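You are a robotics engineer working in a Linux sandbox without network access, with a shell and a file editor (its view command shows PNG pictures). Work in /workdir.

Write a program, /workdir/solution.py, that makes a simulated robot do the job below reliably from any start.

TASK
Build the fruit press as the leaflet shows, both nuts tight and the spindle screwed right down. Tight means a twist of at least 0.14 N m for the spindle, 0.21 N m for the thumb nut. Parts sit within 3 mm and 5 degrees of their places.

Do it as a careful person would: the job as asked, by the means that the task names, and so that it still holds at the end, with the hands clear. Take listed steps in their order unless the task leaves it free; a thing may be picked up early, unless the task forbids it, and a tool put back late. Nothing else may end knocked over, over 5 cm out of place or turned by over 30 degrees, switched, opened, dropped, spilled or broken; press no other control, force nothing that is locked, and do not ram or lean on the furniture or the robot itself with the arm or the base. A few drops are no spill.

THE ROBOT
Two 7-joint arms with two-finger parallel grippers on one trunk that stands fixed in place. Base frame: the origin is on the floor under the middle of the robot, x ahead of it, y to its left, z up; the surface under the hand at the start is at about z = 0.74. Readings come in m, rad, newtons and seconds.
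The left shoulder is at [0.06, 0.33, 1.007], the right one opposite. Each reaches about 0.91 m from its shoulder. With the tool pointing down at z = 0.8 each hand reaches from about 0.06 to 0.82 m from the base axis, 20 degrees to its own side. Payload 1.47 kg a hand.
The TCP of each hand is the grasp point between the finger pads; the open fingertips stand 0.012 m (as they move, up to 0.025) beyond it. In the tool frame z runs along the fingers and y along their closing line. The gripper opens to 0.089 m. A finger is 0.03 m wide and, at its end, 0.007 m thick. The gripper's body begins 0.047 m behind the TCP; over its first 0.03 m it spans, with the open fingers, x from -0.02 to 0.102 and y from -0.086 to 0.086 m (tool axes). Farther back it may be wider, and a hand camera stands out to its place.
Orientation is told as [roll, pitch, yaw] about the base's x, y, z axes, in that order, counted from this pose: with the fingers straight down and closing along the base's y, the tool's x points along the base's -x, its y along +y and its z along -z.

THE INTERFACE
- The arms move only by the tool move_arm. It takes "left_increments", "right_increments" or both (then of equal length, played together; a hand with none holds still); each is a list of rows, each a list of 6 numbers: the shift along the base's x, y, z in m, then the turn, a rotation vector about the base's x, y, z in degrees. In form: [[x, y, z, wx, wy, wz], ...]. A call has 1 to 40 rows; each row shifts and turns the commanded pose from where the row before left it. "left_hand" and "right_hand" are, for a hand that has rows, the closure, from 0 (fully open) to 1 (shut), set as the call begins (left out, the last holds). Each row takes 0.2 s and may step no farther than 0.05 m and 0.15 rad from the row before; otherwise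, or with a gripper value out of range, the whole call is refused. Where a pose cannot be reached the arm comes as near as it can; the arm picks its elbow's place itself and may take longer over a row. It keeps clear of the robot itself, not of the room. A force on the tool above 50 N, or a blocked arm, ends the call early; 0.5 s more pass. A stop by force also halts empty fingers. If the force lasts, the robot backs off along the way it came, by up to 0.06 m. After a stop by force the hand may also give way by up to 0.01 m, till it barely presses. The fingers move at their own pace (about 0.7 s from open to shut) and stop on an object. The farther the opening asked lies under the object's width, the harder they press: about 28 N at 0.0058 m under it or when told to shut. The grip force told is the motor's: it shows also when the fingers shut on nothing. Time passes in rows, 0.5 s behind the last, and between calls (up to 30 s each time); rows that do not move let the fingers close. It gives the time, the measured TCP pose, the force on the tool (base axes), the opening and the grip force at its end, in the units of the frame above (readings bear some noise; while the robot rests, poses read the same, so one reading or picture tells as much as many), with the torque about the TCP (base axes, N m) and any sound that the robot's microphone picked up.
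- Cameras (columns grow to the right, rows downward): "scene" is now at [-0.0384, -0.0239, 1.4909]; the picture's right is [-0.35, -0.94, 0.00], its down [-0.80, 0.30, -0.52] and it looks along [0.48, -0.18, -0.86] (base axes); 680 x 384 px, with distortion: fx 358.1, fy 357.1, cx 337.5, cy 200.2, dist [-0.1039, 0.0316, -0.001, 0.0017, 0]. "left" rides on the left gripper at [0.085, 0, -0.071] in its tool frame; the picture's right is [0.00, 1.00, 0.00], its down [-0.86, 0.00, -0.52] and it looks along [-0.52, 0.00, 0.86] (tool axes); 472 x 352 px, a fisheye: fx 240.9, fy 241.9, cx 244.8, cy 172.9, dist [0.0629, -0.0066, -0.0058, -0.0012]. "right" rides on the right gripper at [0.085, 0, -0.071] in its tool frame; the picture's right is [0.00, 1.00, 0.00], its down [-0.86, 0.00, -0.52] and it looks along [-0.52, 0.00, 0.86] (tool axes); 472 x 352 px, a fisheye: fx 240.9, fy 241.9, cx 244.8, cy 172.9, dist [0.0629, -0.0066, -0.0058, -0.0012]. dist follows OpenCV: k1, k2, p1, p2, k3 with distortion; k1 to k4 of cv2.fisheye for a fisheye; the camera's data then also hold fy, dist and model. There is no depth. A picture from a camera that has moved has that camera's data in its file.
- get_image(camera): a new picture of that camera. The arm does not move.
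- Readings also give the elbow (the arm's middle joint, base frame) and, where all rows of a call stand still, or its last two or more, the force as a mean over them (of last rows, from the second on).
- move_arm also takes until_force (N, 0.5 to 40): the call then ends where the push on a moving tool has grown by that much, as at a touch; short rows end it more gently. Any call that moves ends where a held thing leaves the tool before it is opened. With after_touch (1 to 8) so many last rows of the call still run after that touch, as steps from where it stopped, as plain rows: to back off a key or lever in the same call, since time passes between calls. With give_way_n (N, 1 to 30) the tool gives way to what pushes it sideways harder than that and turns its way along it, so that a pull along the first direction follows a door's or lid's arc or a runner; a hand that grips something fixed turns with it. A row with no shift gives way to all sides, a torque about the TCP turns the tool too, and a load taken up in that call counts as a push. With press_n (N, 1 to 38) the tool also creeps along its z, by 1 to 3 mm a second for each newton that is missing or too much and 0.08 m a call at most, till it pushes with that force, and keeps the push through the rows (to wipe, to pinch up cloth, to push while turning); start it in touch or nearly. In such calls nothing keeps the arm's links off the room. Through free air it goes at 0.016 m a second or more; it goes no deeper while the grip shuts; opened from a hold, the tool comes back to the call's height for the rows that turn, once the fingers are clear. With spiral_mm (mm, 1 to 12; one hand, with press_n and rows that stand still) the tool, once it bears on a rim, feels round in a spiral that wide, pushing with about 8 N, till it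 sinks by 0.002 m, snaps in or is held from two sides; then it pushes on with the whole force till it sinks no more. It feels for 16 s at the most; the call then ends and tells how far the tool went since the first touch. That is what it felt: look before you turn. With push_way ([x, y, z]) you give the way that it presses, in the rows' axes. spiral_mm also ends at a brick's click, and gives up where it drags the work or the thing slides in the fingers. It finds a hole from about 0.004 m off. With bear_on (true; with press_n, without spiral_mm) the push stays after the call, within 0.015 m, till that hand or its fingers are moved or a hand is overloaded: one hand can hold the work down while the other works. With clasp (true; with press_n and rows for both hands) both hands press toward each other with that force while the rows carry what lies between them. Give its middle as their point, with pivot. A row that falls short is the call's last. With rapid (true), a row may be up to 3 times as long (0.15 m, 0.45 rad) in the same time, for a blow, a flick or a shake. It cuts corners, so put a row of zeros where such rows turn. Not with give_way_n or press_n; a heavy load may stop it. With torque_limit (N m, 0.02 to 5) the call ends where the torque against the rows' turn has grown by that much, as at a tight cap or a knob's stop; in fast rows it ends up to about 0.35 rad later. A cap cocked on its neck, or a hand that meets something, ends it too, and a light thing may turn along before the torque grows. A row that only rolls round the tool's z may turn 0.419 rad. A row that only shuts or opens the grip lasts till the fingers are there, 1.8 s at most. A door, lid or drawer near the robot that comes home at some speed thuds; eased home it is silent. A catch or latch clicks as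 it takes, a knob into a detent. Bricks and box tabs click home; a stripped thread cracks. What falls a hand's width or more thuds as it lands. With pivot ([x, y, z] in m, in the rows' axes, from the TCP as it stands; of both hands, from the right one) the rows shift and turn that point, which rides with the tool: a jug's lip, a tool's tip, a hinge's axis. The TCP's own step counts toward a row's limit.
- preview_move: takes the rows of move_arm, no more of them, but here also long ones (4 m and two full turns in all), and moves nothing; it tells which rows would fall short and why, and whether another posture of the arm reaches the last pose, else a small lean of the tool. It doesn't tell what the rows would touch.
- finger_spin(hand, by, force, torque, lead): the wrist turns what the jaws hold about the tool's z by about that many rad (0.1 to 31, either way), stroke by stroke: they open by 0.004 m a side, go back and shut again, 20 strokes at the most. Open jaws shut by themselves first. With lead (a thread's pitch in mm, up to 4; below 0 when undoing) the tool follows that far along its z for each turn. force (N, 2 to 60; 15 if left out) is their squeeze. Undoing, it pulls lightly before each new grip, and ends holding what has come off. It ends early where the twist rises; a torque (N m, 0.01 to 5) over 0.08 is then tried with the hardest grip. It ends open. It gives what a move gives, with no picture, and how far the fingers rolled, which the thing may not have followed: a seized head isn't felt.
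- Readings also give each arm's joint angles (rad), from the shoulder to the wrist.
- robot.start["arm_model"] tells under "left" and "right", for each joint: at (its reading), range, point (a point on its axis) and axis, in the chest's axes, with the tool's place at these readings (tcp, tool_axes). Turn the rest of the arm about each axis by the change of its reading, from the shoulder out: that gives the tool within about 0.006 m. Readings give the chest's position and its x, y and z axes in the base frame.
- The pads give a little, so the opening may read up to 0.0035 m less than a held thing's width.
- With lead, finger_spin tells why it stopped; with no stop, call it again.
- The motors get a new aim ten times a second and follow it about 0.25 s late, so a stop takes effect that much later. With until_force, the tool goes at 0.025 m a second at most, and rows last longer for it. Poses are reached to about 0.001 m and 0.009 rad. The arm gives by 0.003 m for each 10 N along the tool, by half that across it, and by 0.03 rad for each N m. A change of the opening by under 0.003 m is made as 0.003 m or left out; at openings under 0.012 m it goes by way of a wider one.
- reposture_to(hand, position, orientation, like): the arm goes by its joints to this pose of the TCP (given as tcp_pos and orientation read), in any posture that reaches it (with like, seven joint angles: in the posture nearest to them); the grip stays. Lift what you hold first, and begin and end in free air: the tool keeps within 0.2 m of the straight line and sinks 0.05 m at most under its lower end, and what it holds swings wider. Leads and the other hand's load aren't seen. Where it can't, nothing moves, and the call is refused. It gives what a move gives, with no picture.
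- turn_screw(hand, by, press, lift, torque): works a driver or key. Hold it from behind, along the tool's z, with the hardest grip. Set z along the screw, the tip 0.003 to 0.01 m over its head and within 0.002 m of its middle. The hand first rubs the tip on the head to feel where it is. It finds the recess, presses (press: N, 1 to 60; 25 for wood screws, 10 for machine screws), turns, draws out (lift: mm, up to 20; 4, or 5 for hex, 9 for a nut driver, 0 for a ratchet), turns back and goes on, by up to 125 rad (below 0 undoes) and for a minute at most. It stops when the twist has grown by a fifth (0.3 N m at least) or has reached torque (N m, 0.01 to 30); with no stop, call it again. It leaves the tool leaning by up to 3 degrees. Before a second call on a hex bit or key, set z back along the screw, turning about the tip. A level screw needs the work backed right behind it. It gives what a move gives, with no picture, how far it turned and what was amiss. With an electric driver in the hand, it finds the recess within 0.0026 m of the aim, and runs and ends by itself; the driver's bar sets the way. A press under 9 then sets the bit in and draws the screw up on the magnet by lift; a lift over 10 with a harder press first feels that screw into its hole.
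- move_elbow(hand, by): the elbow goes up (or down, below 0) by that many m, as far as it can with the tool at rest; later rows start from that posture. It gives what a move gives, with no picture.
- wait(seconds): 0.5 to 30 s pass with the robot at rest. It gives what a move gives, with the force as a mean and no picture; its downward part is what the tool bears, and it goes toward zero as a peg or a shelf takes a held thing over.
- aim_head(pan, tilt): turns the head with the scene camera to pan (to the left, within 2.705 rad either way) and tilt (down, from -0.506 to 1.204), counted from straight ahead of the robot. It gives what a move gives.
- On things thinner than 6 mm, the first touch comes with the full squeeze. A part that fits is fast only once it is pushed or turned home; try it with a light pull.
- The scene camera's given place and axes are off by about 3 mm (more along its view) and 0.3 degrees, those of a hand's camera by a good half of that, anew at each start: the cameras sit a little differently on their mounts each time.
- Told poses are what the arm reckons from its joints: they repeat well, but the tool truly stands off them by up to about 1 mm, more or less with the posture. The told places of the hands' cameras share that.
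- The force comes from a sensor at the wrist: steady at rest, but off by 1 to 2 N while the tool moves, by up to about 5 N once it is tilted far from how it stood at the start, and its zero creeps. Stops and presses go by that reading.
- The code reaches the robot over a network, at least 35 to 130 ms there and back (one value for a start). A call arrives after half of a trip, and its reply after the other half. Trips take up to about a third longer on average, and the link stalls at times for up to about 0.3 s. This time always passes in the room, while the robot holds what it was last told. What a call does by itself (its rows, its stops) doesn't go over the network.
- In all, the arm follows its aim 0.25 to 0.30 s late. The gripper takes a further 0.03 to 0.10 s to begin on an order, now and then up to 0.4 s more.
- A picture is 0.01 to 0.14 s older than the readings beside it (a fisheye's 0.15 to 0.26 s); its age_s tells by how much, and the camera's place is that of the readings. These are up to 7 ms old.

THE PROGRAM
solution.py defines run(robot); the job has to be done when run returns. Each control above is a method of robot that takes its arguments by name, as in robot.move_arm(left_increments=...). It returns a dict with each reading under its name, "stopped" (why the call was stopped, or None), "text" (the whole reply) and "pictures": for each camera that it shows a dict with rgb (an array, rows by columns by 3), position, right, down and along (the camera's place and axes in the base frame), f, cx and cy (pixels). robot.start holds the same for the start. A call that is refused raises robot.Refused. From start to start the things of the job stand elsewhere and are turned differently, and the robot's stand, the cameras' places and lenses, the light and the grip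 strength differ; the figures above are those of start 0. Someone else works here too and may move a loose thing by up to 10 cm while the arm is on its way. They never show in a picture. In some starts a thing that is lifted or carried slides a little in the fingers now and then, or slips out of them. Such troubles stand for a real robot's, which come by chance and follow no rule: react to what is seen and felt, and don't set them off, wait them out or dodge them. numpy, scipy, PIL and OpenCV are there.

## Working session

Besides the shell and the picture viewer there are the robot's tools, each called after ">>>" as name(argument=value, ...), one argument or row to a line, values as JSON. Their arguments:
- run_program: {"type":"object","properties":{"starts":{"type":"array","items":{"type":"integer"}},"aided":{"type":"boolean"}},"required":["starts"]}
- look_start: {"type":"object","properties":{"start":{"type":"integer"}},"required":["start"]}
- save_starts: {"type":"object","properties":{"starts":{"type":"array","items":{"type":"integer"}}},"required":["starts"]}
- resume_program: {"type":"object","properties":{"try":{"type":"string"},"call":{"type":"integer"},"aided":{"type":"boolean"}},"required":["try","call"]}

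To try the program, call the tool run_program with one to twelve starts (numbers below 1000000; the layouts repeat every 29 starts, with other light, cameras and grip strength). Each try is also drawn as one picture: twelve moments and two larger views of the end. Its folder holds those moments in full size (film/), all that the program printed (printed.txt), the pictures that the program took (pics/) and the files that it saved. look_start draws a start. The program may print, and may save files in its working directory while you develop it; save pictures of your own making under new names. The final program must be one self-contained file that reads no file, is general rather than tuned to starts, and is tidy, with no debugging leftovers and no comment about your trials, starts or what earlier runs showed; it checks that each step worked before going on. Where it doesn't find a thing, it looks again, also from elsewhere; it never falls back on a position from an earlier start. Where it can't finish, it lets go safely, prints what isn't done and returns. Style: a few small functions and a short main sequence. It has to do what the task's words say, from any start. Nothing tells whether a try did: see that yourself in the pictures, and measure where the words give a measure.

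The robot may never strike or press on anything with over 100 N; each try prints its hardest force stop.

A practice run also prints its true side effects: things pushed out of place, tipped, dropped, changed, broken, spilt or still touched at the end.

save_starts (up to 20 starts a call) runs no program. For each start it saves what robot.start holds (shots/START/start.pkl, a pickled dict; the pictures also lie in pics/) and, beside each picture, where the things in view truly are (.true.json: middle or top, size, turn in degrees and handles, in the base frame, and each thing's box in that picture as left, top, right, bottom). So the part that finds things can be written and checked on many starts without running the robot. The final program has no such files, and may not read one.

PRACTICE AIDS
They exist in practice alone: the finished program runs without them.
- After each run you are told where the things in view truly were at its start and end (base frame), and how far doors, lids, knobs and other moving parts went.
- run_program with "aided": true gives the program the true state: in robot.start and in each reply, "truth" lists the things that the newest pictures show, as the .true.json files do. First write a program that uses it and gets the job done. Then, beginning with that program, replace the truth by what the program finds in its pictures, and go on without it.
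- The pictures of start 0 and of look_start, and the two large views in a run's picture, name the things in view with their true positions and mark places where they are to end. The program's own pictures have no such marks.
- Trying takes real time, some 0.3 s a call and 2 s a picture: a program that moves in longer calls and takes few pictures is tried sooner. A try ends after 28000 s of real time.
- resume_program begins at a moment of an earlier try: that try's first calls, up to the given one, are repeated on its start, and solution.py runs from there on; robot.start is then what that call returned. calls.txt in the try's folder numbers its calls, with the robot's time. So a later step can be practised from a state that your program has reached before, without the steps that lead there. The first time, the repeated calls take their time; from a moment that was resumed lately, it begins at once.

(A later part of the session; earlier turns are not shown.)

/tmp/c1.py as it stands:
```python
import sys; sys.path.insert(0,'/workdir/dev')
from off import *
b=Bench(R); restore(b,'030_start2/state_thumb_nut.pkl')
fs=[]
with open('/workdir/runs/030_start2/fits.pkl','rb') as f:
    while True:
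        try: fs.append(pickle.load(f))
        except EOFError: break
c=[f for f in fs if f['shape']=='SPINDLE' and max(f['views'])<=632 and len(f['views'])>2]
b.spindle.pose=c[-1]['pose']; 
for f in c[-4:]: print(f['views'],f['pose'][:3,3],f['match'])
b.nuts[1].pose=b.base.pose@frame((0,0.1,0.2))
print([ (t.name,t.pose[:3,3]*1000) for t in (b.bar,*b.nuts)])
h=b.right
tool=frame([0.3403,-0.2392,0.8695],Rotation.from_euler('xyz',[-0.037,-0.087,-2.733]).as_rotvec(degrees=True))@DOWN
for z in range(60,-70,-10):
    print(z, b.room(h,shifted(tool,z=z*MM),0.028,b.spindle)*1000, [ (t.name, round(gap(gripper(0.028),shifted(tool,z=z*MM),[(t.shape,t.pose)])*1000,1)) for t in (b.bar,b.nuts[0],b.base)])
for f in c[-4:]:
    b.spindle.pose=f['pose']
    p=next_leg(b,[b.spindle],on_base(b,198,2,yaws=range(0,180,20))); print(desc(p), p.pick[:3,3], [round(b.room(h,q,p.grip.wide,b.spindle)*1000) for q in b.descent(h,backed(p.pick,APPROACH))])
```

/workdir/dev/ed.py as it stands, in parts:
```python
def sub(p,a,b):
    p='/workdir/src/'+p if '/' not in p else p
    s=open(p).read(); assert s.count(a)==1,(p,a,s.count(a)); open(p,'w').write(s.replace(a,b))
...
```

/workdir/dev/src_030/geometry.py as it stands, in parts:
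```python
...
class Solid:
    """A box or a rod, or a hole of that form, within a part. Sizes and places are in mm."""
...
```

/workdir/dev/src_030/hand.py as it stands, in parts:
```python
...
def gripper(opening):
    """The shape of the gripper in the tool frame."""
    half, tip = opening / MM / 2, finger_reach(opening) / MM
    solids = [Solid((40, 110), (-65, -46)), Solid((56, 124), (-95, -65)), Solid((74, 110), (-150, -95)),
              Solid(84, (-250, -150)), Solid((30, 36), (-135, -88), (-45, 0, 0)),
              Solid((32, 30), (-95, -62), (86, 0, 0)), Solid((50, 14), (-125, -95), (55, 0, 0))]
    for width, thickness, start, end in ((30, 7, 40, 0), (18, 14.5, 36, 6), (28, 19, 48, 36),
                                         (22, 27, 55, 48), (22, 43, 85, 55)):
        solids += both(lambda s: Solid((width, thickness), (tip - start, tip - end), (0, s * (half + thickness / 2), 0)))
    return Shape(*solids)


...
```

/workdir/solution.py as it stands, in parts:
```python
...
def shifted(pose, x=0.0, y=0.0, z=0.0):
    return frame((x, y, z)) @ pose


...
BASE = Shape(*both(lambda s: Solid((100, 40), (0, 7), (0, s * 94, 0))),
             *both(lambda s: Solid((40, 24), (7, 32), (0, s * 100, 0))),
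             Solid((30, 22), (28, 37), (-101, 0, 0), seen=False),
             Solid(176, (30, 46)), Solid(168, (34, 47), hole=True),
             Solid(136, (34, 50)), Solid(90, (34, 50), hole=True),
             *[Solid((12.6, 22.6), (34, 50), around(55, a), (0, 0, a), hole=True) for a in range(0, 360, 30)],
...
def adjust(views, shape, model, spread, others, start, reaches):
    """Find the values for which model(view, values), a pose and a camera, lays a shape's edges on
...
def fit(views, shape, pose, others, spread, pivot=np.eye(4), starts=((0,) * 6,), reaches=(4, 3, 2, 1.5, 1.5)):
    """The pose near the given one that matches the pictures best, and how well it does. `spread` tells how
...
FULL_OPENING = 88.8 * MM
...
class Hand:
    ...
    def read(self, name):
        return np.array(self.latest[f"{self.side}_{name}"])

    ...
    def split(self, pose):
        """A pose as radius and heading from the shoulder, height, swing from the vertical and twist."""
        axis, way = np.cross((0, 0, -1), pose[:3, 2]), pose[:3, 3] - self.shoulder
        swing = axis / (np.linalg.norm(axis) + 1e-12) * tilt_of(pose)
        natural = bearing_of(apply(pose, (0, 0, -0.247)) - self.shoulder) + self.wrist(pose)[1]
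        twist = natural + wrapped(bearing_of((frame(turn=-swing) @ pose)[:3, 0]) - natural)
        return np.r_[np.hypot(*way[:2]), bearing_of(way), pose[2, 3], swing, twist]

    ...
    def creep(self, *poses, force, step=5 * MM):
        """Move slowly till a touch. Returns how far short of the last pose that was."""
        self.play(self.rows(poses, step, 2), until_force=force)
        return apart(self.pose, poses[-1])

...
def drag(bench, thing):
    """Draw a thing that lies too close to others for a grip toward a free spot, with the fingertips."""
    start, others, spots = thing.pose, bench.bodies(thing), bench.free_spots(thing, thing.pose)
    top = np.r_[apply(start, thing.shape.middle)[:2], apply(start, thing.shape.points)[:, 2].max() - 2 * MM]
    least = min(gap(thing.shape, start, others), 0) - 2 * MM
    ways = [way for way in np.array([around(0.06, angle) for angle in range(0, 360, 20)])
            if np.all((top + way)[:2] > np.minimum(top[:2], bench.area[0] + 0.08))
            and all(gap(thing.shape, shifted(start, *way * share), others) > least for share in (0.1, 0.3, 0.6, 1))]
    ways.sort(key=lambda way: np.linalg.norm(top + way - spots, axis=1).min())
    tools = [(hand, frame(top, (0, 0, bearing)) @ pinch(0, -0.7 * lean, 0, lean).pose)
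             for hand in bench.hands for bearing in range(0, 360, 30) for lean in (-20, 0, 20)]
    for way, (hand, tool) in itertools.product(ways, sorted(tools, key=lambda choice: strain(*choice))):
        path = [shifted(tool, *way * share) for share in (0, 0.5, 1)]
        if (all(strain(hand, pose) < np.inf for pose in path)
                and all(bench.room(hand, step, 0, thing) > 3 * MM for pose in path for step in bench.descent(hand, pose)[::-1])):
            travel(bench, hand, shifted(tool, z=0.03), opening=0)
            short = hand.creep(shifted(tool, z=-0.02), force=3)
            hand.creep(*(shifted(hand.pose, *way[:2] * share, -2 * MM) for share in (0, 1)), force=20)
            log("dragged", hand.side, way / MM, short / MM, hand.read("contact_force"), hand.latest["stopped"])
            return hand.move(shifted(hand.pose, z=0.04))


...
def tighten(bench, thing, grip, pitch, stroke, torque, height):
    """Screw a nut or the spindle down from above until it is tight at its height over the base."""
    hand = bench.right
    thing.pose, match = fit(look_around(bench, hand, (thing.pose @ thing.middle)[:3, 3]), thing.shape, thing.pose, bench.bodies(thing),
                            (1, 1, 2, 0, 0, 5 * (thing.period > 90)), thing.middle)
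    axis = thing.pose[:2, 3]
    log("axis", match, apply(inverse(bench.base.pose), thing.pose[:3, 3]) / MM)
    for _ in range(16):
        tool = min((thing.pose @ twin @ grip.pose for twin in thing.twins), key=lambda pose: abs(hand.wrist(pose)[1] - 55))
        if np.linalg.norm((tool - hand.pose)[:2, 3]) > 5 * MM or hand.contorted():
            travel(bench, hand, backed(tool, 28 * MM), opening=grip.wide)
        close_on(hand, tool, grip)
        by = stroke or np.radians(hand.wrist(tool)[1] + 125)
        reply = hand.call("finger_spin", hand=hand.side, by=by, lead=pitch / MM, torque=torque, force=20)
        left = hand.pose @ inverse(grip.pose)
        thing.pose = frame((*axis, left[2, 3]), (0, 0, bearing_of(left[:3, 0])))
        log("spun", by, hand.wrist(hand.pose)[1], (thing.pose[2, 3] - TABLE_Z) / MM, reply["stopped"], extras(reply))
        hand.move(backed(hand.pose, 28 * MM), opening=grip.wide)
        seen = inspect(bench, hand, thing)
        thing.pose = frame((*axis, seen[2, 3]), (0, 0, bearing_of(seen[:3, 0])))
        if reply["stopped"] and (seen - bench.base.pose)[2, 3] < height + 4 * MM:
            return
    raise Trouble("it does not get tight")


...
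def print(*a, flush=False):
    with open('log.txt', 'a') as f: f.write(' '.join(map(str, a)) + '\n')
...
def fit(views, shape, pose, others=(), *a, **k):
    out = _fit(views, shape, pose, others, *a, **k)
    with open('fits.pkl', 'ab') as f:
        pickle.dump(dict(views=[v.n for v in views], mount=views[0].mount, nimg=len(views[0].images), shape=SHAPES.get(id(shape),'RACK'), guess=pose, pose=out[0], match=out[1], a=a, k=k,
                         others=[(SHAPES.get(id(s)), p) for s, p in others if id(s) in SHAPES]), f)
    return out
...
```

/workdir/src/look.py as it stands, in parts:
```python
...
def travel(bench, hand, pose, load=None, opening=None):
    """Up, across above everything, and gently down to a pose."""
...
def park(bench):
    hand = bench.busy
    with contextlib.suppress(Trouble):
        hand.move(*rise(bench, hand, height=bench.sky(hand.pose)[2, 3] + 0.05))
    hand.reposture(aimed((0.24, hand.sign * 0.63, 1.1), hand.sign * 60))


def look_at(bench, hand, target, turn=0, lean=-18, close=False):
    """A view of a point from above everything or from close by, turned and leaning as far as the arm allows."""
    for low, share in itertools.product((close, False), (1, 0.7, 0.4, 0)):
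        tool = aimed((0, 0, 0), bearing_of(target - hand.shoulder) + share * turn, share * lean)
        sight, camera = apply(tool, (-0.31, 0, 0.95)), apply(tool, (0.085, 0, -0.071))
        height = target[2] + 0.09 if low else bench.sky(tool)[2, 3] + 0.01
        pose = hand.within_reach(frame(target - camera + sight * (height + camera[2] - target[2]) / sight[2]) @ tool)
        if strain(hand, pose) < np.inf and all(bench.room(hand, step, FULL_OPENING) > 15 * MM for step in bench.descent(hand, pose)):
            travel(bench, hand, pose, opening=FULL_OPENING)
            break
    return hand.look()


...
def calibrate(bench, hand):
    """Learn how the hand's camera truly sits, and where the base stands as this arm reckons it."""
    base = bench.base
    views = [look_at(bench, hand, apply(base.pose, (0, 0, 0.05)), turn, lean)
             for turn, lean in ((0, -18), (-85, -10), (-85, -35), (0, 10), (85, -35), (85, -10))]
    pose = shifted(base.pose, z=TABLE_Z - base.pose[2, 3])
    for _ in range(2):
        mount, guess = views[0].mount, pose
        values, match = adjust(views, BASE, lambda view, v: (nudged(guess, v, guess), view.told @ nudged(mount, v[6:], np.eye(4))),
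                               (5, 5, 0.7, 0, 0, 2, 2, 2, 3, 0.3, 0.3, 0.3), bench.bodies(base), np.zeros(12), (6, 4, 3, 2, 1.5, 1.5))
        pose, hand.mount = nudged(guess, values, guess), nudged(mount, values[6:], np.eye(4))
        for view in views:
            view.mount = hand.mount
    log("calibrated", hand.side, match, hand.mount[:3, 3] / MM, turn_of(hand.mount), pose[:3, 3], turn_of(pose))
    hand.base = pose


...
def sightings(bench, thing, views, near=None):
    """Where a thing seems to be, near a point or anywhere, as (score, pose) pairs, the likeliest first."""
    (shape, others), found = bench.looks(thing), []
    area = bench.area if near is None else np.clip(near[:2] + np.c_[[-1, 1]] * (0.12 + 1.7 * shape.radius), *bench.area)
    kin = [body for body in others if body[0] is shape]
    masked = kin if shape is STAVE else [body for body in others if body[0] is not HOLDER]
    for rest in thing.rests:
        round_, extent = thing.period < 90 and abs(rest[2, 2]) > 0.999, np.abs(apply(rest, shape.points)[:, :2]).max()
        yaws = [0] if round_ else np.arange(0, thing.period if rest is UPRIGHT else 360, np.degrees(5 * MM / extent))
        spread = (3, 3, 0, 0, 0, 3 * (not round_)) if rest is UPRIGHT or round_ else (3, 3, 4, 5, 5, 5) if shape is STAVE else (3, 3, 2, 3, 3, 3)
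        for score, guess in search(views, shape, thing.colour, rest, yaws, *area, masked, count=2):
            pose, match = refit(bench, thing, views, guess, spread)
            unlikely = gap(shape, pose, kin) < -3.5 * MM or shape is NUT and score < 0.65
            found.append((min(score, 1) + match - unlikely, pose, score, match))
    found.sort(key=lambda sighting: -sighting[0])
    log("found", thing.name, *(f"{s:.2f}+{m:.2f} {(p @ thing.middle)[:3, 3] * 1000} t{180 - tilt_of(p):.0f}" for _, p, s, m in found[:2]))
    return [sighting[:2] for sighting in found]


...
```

```bash
cd /workdir; cat runs/031_start0/log.txt
```

```text
  37    20s probe 45 0 touch at 106.80 model 96 [-0.1  0.1  0.3] [-0.01 -0.01  0.01]
  41    32s probe 60 0 touch at 97.90 model 96 [-0.4 -0.1  0.5] [ 0.05 -0.04  0.02]
  45    42s probe 75 0 touch at 76.01 model 63 [0.4 0.6 1. ] [ 0.03  0.02 -0.06]
  49    52s probe 90 0 touch at 66.14 model 63 [-0.4  0.   0.4] [ 0.02 -0.05  0.  ]
  53    61s probe 100 0 touch at 69.57 model 63 [-1.  -1.8  0.9] [ 0.25 -0.09  0.08]
  57    72s probe 105 0 touch at 77.06 model 63 [ 0.1 -0.1  0.1] [0.01 0.   0.  ]
  61    82s probe 110 0 touch at 85.46 model None [-0.5 -1.5  0.4] [ 0.18 -0.05  0.05]
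  65    95s probe 115 0 touch at 114.74 model None [-0.1 -0.1 -0.1] [ 0.02 -0.02  0.  ]
  70   109s probe 120 0 touch at 125.54 model None [ 0.1  0.  -0.3] [0. 0. 0.]
  75   124s probe 60 14 touch at 126.33 model None [-0.1 -0.1 -0.2] [ 0.03 -0.03  0.  ]
  80   138s probe 60 19 touch at 126.46 model None [ 0.1 -0.2 -0.3] [0.03 0.   0.  ]
  85   152s probe 60 23 touch at 126.25 model None [ 0.  -0.1  0.1] [ 0.01 -0.01  0.  ]
  90   166s probe 60 27 touch at 126.93 model None [ 0.1 -0.2  0.3] [0.03 0.01 0.  ]
  95   180s probe 60 32 touch at 126.16 model None [ 0.2 -0.3  0.1] [0.05 0.01 0.  ]
  99   190s probe 80 14 touch at 73.76 model 63 [ 0.  -0.3 -0.2] [0.03 0.   0.  ]
 104   204s probe 80 19 touch at 125.72 model None [ 0.2 -0.3  0. ] [0.04 0.02 0.  ]
 109   218s probe 80 23 touch at 125.80 model None [ 0.  -0.4  0. ] [0.05 0.   0.01]
 114   232s probe 80 27 touch at 125.52 model None [ 0.4 -0.3 -0.1] [0.05 0.05 0.  ]
 119   246s probe 80 32 touch at 125.02 model None [ 0.2 -0.3 -0.1] [0.03 0.02 0.  ]
 123   256s probe 98 14 touch at 66.22 model 63 [0.1 0.  0. ] [0.   0.02 0.  ]
 128   270s probe 98 19 touch at 126.01 model None [0.4 0.  0.1] [0.01 0.05 0.  ]
 133   284s probe 98 23 touch at 126.00 model None [ 0.5 -0.1  0.1] [0.01 0.07 0.  ]
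 138   298s probe 98 27 touch at 126.63 model None [ 0.5 -0.1  0.1] [ 0.02  0.08 -0.01]
 143   312s probe 98 32 touch at 125.20 model None [ 0.3 -0.2 -0.2] [0.03 0.05 0.  ]
 147   324s probe 90 -19 touch at 95.92 model None [1.9 0.3 0.3] [ 0.01  0.15 -0.15]
 152   338s probe 90 -23 touch at 125.38 model None [0.5 0.  0. ] [0.   0.07 0.  ]
 157   352s probe 90 -27 touch at 127.11 model None [ 0.4 -0.2  0.2] [ 0.02  0.06 -0.01]
 161   365s probe -27 0 touch at 77.14 model 66 [ 0.1 -2.9 -0.5] [0.24 0.03 0.  ]
 165   376s probe -35 0 touch at 81.48 model 89 [ 0.  -0.5  0.5] [0.07 0.01 0.  ]
 169   386s probe -45 0 touch at 81.48 model 89 [ 0.2 -0.7  0.5] [ 0.11  0.02 -0.01]
 173   397s probe -55 0 touch at 81.46 model 89 [-0.1 -0.5  0.8] [0.1  0.01 0.01]
 178   411s probe -65 0 touch at 126.39 model None [ 0.3 -0.2  0.2] [0.03 0.04 0.  ]
 182   422s probe 0 55 touch at 36.19 model 31 [ 0.2 -0.6  0.6] [ 0.07  0.03 -0.01]
 186   430s probe 0 62 touch at 40.24 model 66 [-0.1 -0.5  0.3] [0.08 0.   0.  ]
 191   443s probe 0 68 touch at 125.44 model None [ 0.2 -0.4  0.4] [ 0.06  0.02 -0.01]
 196   457s probe 0 74 touch at 126.03 model None [ 0.1 -0.5  0.2] [ 0.07  0.   -0.01]
 200   469s probe 30 50 touch at 92.22 model 65 [-0.1 -0.1  0.3] [ 0.02 -0.03 -0.01]
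 205   487s probe -30 50 touch at 126.53 model 66 [ 0.2 -0.2  0.2] [ 0.03  0.02 -0.01]
 210   505s probe 38 30 touch at 125.64 model 96 [ 0.3 -0.1  0.3] [ 0.02  0.04 -0.01]
 215   523s probe -38 30 touch at 125.71 model 96 [ 0.2 -0.1  0.4] [ 0.02  0.02 -0.01]
```

```bash
cd /workdir; cat > /tmp/e1.py <<'E'
import sys; sys.path.insert(0,'/workdir/dev')
from ed import *
sub('hand.py','''              Solid(84, (-250, -150)), Solid((30, 36), (-135, -88), (-45, 0, 0)),
              Solid((32, 30), (-95, -62), (86, 0, 0)), Solid((50, 14), (-125, -95), (55, 0, 0))]
''','''              Solid(84, (-250, -150)), Solid((30, 36), (-135, -80), (-45, 0, 0)),
              Solid((27, 32), (-34, 0), (85, 0, -70), (0, -31, 0)), Solid((50, 14), (-125, -95), (55, 0, 0))]
''')
sub('hand.py','''(22, 27, 55, 48), (22, 43, 85, 55)):''','''(22, 27, 55, 48), (22, 43, 62, 55), (22, 56 - half / 3, 85, 62)):''')
E
python /tmp/e1.py; sh dev/build.sh; cd /tmp; python /tmp/c1.py | tail -18; cp o1.txt o1a.txt; cp o2.txt o2a.txt; (OMP_NUM_THREADS=1 python -u /workdir/dev/off.py spindle 019_start0 023_start{1,2,5,6} 026_start{3,4,7,8,21,22,23,24,25} > /tmp/o1.txt 2>&1 &) ; OMP_NUM_THREADS=1 timeout 560 python -u /workdir/dev/off.py spindle 026_start{26,27,28} 024_start{9..20} > /tmp/o2.txt 2>&1; cat /tmp/o1.txt /tmp/o2.txt | cut -c1-170
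```

```text
[('crossbar', array([ 466.17, -121.32,  922.52])), ('thumb nut', array([ 465.8 , -221.28,  939.7 ])), ('thumb nut', array([466.25, -21.32, 938.52]))]
60 20.0 [('crossbar', 20.0), ('thumb nut', 20.0), ('base', 20.0)]
50 19.4851888089615 [('crossbar', 20.0), ('thumb nut', np.float64(19.5)), ('base', 20.0)]
40 12.861601203326178 [('crossbar', 20.0), ('thumb nut', np.float64(12.9)), ('base', 20.0)]
30 7.873461813840488 [('crossbar', np.float64(17.5)), ('thumb nut', np.float64(7.9)), ('base', np.float64(19.8))]
20 3.4383636651850433 [('crossbar', np.float64(10.4)), ('thumb nut', np.float64(3.4)), ('base', np.float64(15.4))]
10 0.717749460844276 [('crossbar', np.float64(4.8)), ('thumb nut', np.float64(0.7)), ('base', np.float64(12.0))]
0 -0.42134323068862034 [('crossbar', np.float64(-0.4)), ('thumb nut', np.float64(0.3)), ('base', np.float64(10.8))]
-10 -4.946683803125111 [('crossbar', np.float64(-4.9)), ('thumb nut', np.float64(1.6)), ('base', np.float64(11.0))]
-20 -7.636790268951462 [('crossbar', np.float64(-7.6)), ('thumb nut', np.float64(7.7)), ('base', np.float64(8.6))]
-30 -3.4074096667300324 [('crossbar', np.float64(-3.4)), ('thumb nut', np.float64(14.1)), ('base', np.float64(7.3))]
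-40 3.2674202004377926 [('crossbar', np.float64(3.3)), ('thumb nut', 20.0), ('base', np.float64(7.5))]
-50 2.8148230120459465 [('crossbar', np.float64(11.2)), ('thumb nut', 20.0), ('base', np.float64(7.5))]
-60 -0.6987778083681062 [('crossbar', np.float64(19.0)), ('thumb nut', 20.0), ('base', np.float64(7.5))]
r x33 z58 lean0 c8.0 tw-84/-54 st0.24 [ 0.38 -0.25  0.77] [20, 20, 20, 20, 18, 15, 14, 14, 14, 15]
r x33 z58 lean0 c8.2 tw-68/-47 st0.24 [ 0.4  -0.25  0.78] [20, 20, 20, 20, 20, 17, 10, 10, 14, 20]
r x33 z58 lean0 c8.0 tw-76/-54 st0.25 [ 0.38 -0.26  0.77] [20, 20, 20, 20, 17, 10, 10, 10, 14, 15]
r x33 z58 lean-0 c8.2 tw83/29 st0.22 [ 0.39 -0.24  0.77] [20, 20, 20, 20, 20, 20, 20, 20, 20, 17]
019_start0
   spindle  r x-0 z8 lean-55 c2.5 tw-11/-69 st0.25 w14 0.9s
023_start1
   spindle  r x-33 z58 lean0 c8.2 tw4/-34 st0.17 w14 ->table [ 0.42 -0.41] 8.5s || r x0 z8 lean-55 c2.5 tw46/74 st0.40 w14 0.9s
023_start2
   spindle  r x33 z58 lean0 c8.0 tw-80/-54 st0.24 w14 ->table [ 0.58 -0.26] 10.8s || r x0 z8 lean-55 c2.5 tw33/70 st0.58 w14 1.0s
023_start5
   spindle  r x-33 z58 lean0 c8.2 tw-4/-55 st0.23 w14 ->table [ 0.57 -0.23] 15.2s || r x0 z8 lean-55 c2.5 tw30/69 st0.59 w14 1.0s
023_start6
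   spindle  r x-33 z57 lean-0 c8.0 tw-57/42 st0.23 w14 ->table [ 0.52 -0.33] 9.7s || r x0 z8 lean-55 c2.5 tw-37/84 st0.51 w14 1.0s
026_start3
   stave 300 r x-1 z86 lean-15 c0.9 tw33/38 st0.60 w12 ->rack [0.55 0.08] 1.4s || r x0 z99 lean0 c1.7 tw35/17 st0.58 w12 0.5s
   stave 240 l x-4 z87 lean0 c0.7 tw-84/-76 st0.55 w12 ->rack [0.55 0.05] 1.8s || r x0 z99 lean0 c1.7 tw37/-44 st0.55 w12 1.1s
   spindle  r x0 z47 lean0 c0.0 tw76/1 st0.24 w24 0.0s
026_start4
   spindle  r x0 z47 lean0 c0.0 tw44/-10 st0.25 w24 0.1s
026_start7
   spindle  r x0 z8 lean-55 c2.5 tw13/68 st0.42 w14 0.9s
026_start8
   stave 240 l x0 z87 lean0 c0.7 tw-80/-69 st0.60 w12 ->rack [ 0.57 -0.03] 1.7s || r x0 z99 lean0 c1.7 tw45/-45 st0.53 w12 1.1s
   spindle  r x-0 z8 lean-55 c2.5 tw-108/42 st0.32 w14 1.0s
026_start21
   spindle  r x-0 z8 lean-55 c2.5 tw43/-69 st0.26 w14 0.9s
026_start22
   stave 300 l x-4 z87 lean0 c0.7 tw-87/-70 st0.60 w12 ->rack [0.61 0.02] 1.7s || r x0 z99 lean0 c1.7 tw48/23 st0.58 w12 0.5s
   stave 240 l x-4 z87 lean0 c0.7 tw-81/-70 st0.61 w12 ->rack [0.61 0.02] 1.6s || r x0 z99 lean0 c1.7 tw48/-37 st0.58 w12 0.8s
   spindle  r x33 z58 lean0 c8.2 tw1/-35 st0.52 w14 ->table [ 0.65 -0.41] 15.0s || r x-0 z11 lean-64 c3.0 tw47/13 st0.60 w14 1.6s
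026_start23
   spindle  r x0 z47 lean0 c0.0 tw-47/2 st0.16 w24 0.1s
026_start24
   spindle  r x-0 z8 lean-55 c2.5 tw-25/-60 st0.42 w14 1.0s
026_start25
   spindle  r x0 z47 lean0 c0.0 tw-70/-4 st0.17 w24 0.0s
026_start26
   spindle  r x33 z58 lean0 c8.0 tw-47/-38 st0.30 w14 ->table [ 0.57 -0.41] 9.8s || r x0 z8 lean-55 c2.5 tw46/70 st0.55 w14 1.1s
026_start27
   spindle  r x0 z47 lean0 c0.0 tw-48/-9 st0.21 w24 0.1s
026_start28
   spindle  r x-33 z58 lean0 c8.2 tw38/-42 st0.23 w14 ->table [ 0.53 -0.36] 10.2s || r x0 z8 lean-55 c2.5 tw41/-78 st0.51 w14 0.9s
024_start9
   spindle  r x0 z17 lean-84 c4.5 tw-40/-62 st0.19 w14 ->table [ 0.53 -0.18] 10.5s || r x0 z8 lean-55 c2.5 tw-52/68 st0.50 w14 1.0s
024_start10
   spindle  r x-0 z8 lean-55 c2.5 tw-108/63 st0.16 w14 0.7s
024_start11
   spindle  r x-0 z11 lean-64 c3.0 tw99/-73 st0.24 w14 7.0s
024_start12
   spindle  r x-1 z17 lean84 c6.0 tw-146/86 st0.24 w14 ->table [ 0.54 -0.26] 9.8s || r x0 z8 lean-55 c2.5 tw-79/73 st0.41 w14 1.0s
024_start13
   spindle  r x-0 z8 lean-55 c2.5 tw-49/-59 st0.33 w14 1.1s
024_start14
   stave 0 l x3 z86 lean-15 c0.9 tw-75/9 st0.60 w12 ->table [ 0.52 -0.27] 12.6s || r x0 z87 lean0 c2.0 tw38/-14 st0.39 w22 0.9s
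   stave 60 l x3 z86 lean-15 c0.9 tw-76/-40 st0.53 w12 ->table [ 0.52 -0.27] 2.5s || r x0 z99 lean0 c1.7 tw83/-49 st0.40 w12 1.0s
   stave 330 l x4 z87 lean0 c0.7 tw112/-58 st0.63 w12 ->rack [0.68 0.04] 5.2s || r x-5 z92 lean-15 c1.6 tw71/52 st0.63 w12 0.9s
   stave 300 l x-4 z87 lean0 c0.7 tw-66/34 st0.57 w12 ->table [0.52 0.03] 2.9s || r x0 z99 lean0 c1.7 tw-38/20 st0.51 w12 0.4s
   stave 240 l x0 z87 lean-15 c2.1 tw32/-61 st0.62 w22 ->table [0.52 0.03] 2.5s || r x0 z99 lean0 c1.7 tw-38/-41 st0.51 w12 0.8s
   spindle  r x0 z47 lean0 c0.0 tw-66/5 st0.39 w24 0.0s
024_start15
   spindle  r x0 z11 lean-64 c3.0 tw-123/75 st0.16 w14 0.9s
024_start16
   spindle  r x-33 z57 lean-0 c8.0 tw34/43 st0.41 w14 ->table [ 0.57 -0.33] 9.7s || r x0 z8 lean-55 c2.5 tw-38/70 st0.56 w14 0.9s
024_start17
   stave 0 l x0 z87 lean0 c0.7 tw-54/-15 st0.62 w12 ->table [0.62 0.01] 10.9s || r x0 z87 lean0 c2.0 tw14/-15 st0.58 w22 0.8s
   stave 60 l x-1 z86 lean-15 c0.9 tw-56/-16 st0.60 w12 ->table [0.62 0.01] 5.6s || r x0 z99 lean0 c1.7 tw-76/-49 st0.58 w12 1.0s
   stave 330 l x-4 z87 lean0 c0.7 tw-48/-15 st0.58 w12 ->table [0.62 0.01] 7.8s || r x-4 z99 lean0 c1.7 tw-76/48 st0.58 w12 1.4s
   stave 300 l x-4 z87 lean0 c0.7 tw-46/-15 st0.60 w12 ->table [0.62 0.01] 5.5s || r x0 z99 lean0 c1.7 tw-76/19 st0.58 w12 0.5s
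   stave 210 l x-1 z86 lean-15 c0.9 tw-52/-48 st0.64 w12 ->rack [0.69 0.03] 0.8s || l x3 z98 lean-15 c2.5 tw-47/-15 st0.58 w12 0.3s
   stave 240 r x-0 z80 lean-35 c5.6 tw-9/59 st0.57 w22 ->table [ 0.72 -0.32] 2.5s || r x0 z99 lean0 c1.7 tw-46/-42 st0.59 w12 0.9s
   spindle  r x0 z47 lean0 c0.0 tw5/4 st0.38 w24 0.1s
024_start18
   stave 240 l x-4 z87 lean0 c0.7 tw-76/-68 st0.55 w12 ->rack [0.56 0.05] 1.9s || r x0 z99 lean0 c1.7 tw45/-44 st0.56 w12 1.1s
   spindle  r x0 z11 lean-64 c3.0 tw54/61 st0.30 w14 1.2s
024_start19
   spindle  r x0 z8 lean-55 c2.5 tw-35/70 st0.31 w14 1.1s
024_start20
   spindle  r x0 z47 lean0 c0.0 tw47/10 st0.17 w24 0.1s
```

```bash
cd /workdir; cat > /tmp/e1.py <<'E'
import sys; sys.path.insert(0,'/workdir/dev')
from ed import *
sub('look.py','''            travel(bench, hand, pose, opening=FULL_OPENING)
            break
''','''            with contextlib.suppress(Trouble):
                travel(bench, hand, pose, opening=FULL_OPENING)
            break
''')
E
python /tmp/e1.py
cat > dev/final.py <<'E'
import ast, re
names = 'geometry parts vision search hand plan look steps main'.split()
text = ''.join(open(f'/workdir/src/{n}.py').read() for n in names)
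text = ''.join(l for l in text.splitlines(True) if not re.match(r'\s*(log|save)\(', l))
for a, b in [('short = hand.creep(shifted(tool, z=-0.02), force=3)', 'hand.creep(shifted(tool, z=-0.02), force=3)'),
             ('values, match = adjust(views, BASE', 'values, _ = adjust(views, BASE'),
             ('thing.pose, match = fit(look_around', 'thing.pose, _ = fit(look_around'),
             ('unlikely, pose, score, match))', 'unlikely, pose))'),
             ('    found.sort(key=lambda sighting: -sighting[0])\n    return [sighting[:2] for sighting in found]', '    return sorted(found, key=lambda sighting: -sighting[0])')]:
    assert text.count(a) == 1, a
    text = text.replace(a, b)
tree = ast.parse(text)
for f in ast.walk(tree):
    if isinstance(f, ast.FunctionDef):
        ns = [n for n in ast.walk(f) if isinstance(n, ast.Name)]
        unused = ({n.id for n in ns if isinstance(n.ctx, ast.Store)} | {a.arg for a in f.args.args}) - {n.id for n in ns if isinstance(n.ctx, ast.Load)} - {'_', 'self'}
        if unused: print('unused in', f.name, unused)
        if len(re.findall(r'\b%s\b' % f.name, text)) < 2 and not f.name.startswith('__'): print('never called', f.name)
for n in tree.body:
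    if isinstance(n, ast.Assign) and len(re.findall(r'\b%s\b' % n.targets[0].id, text)) < 2: print('unused', n.targets[0].id)
open('/workdir/solution.py', 'w').write(text)
print(text.count('\n'), 'lines; longest', max(map(len, text.splitlines())))
E
python dev/final.py; sh dev/build.sh; cp -r src dev/src_032
```

```text
unused in search {'score'}
unused in enter {'match'}
never called run
1447 lines; longest 149
```

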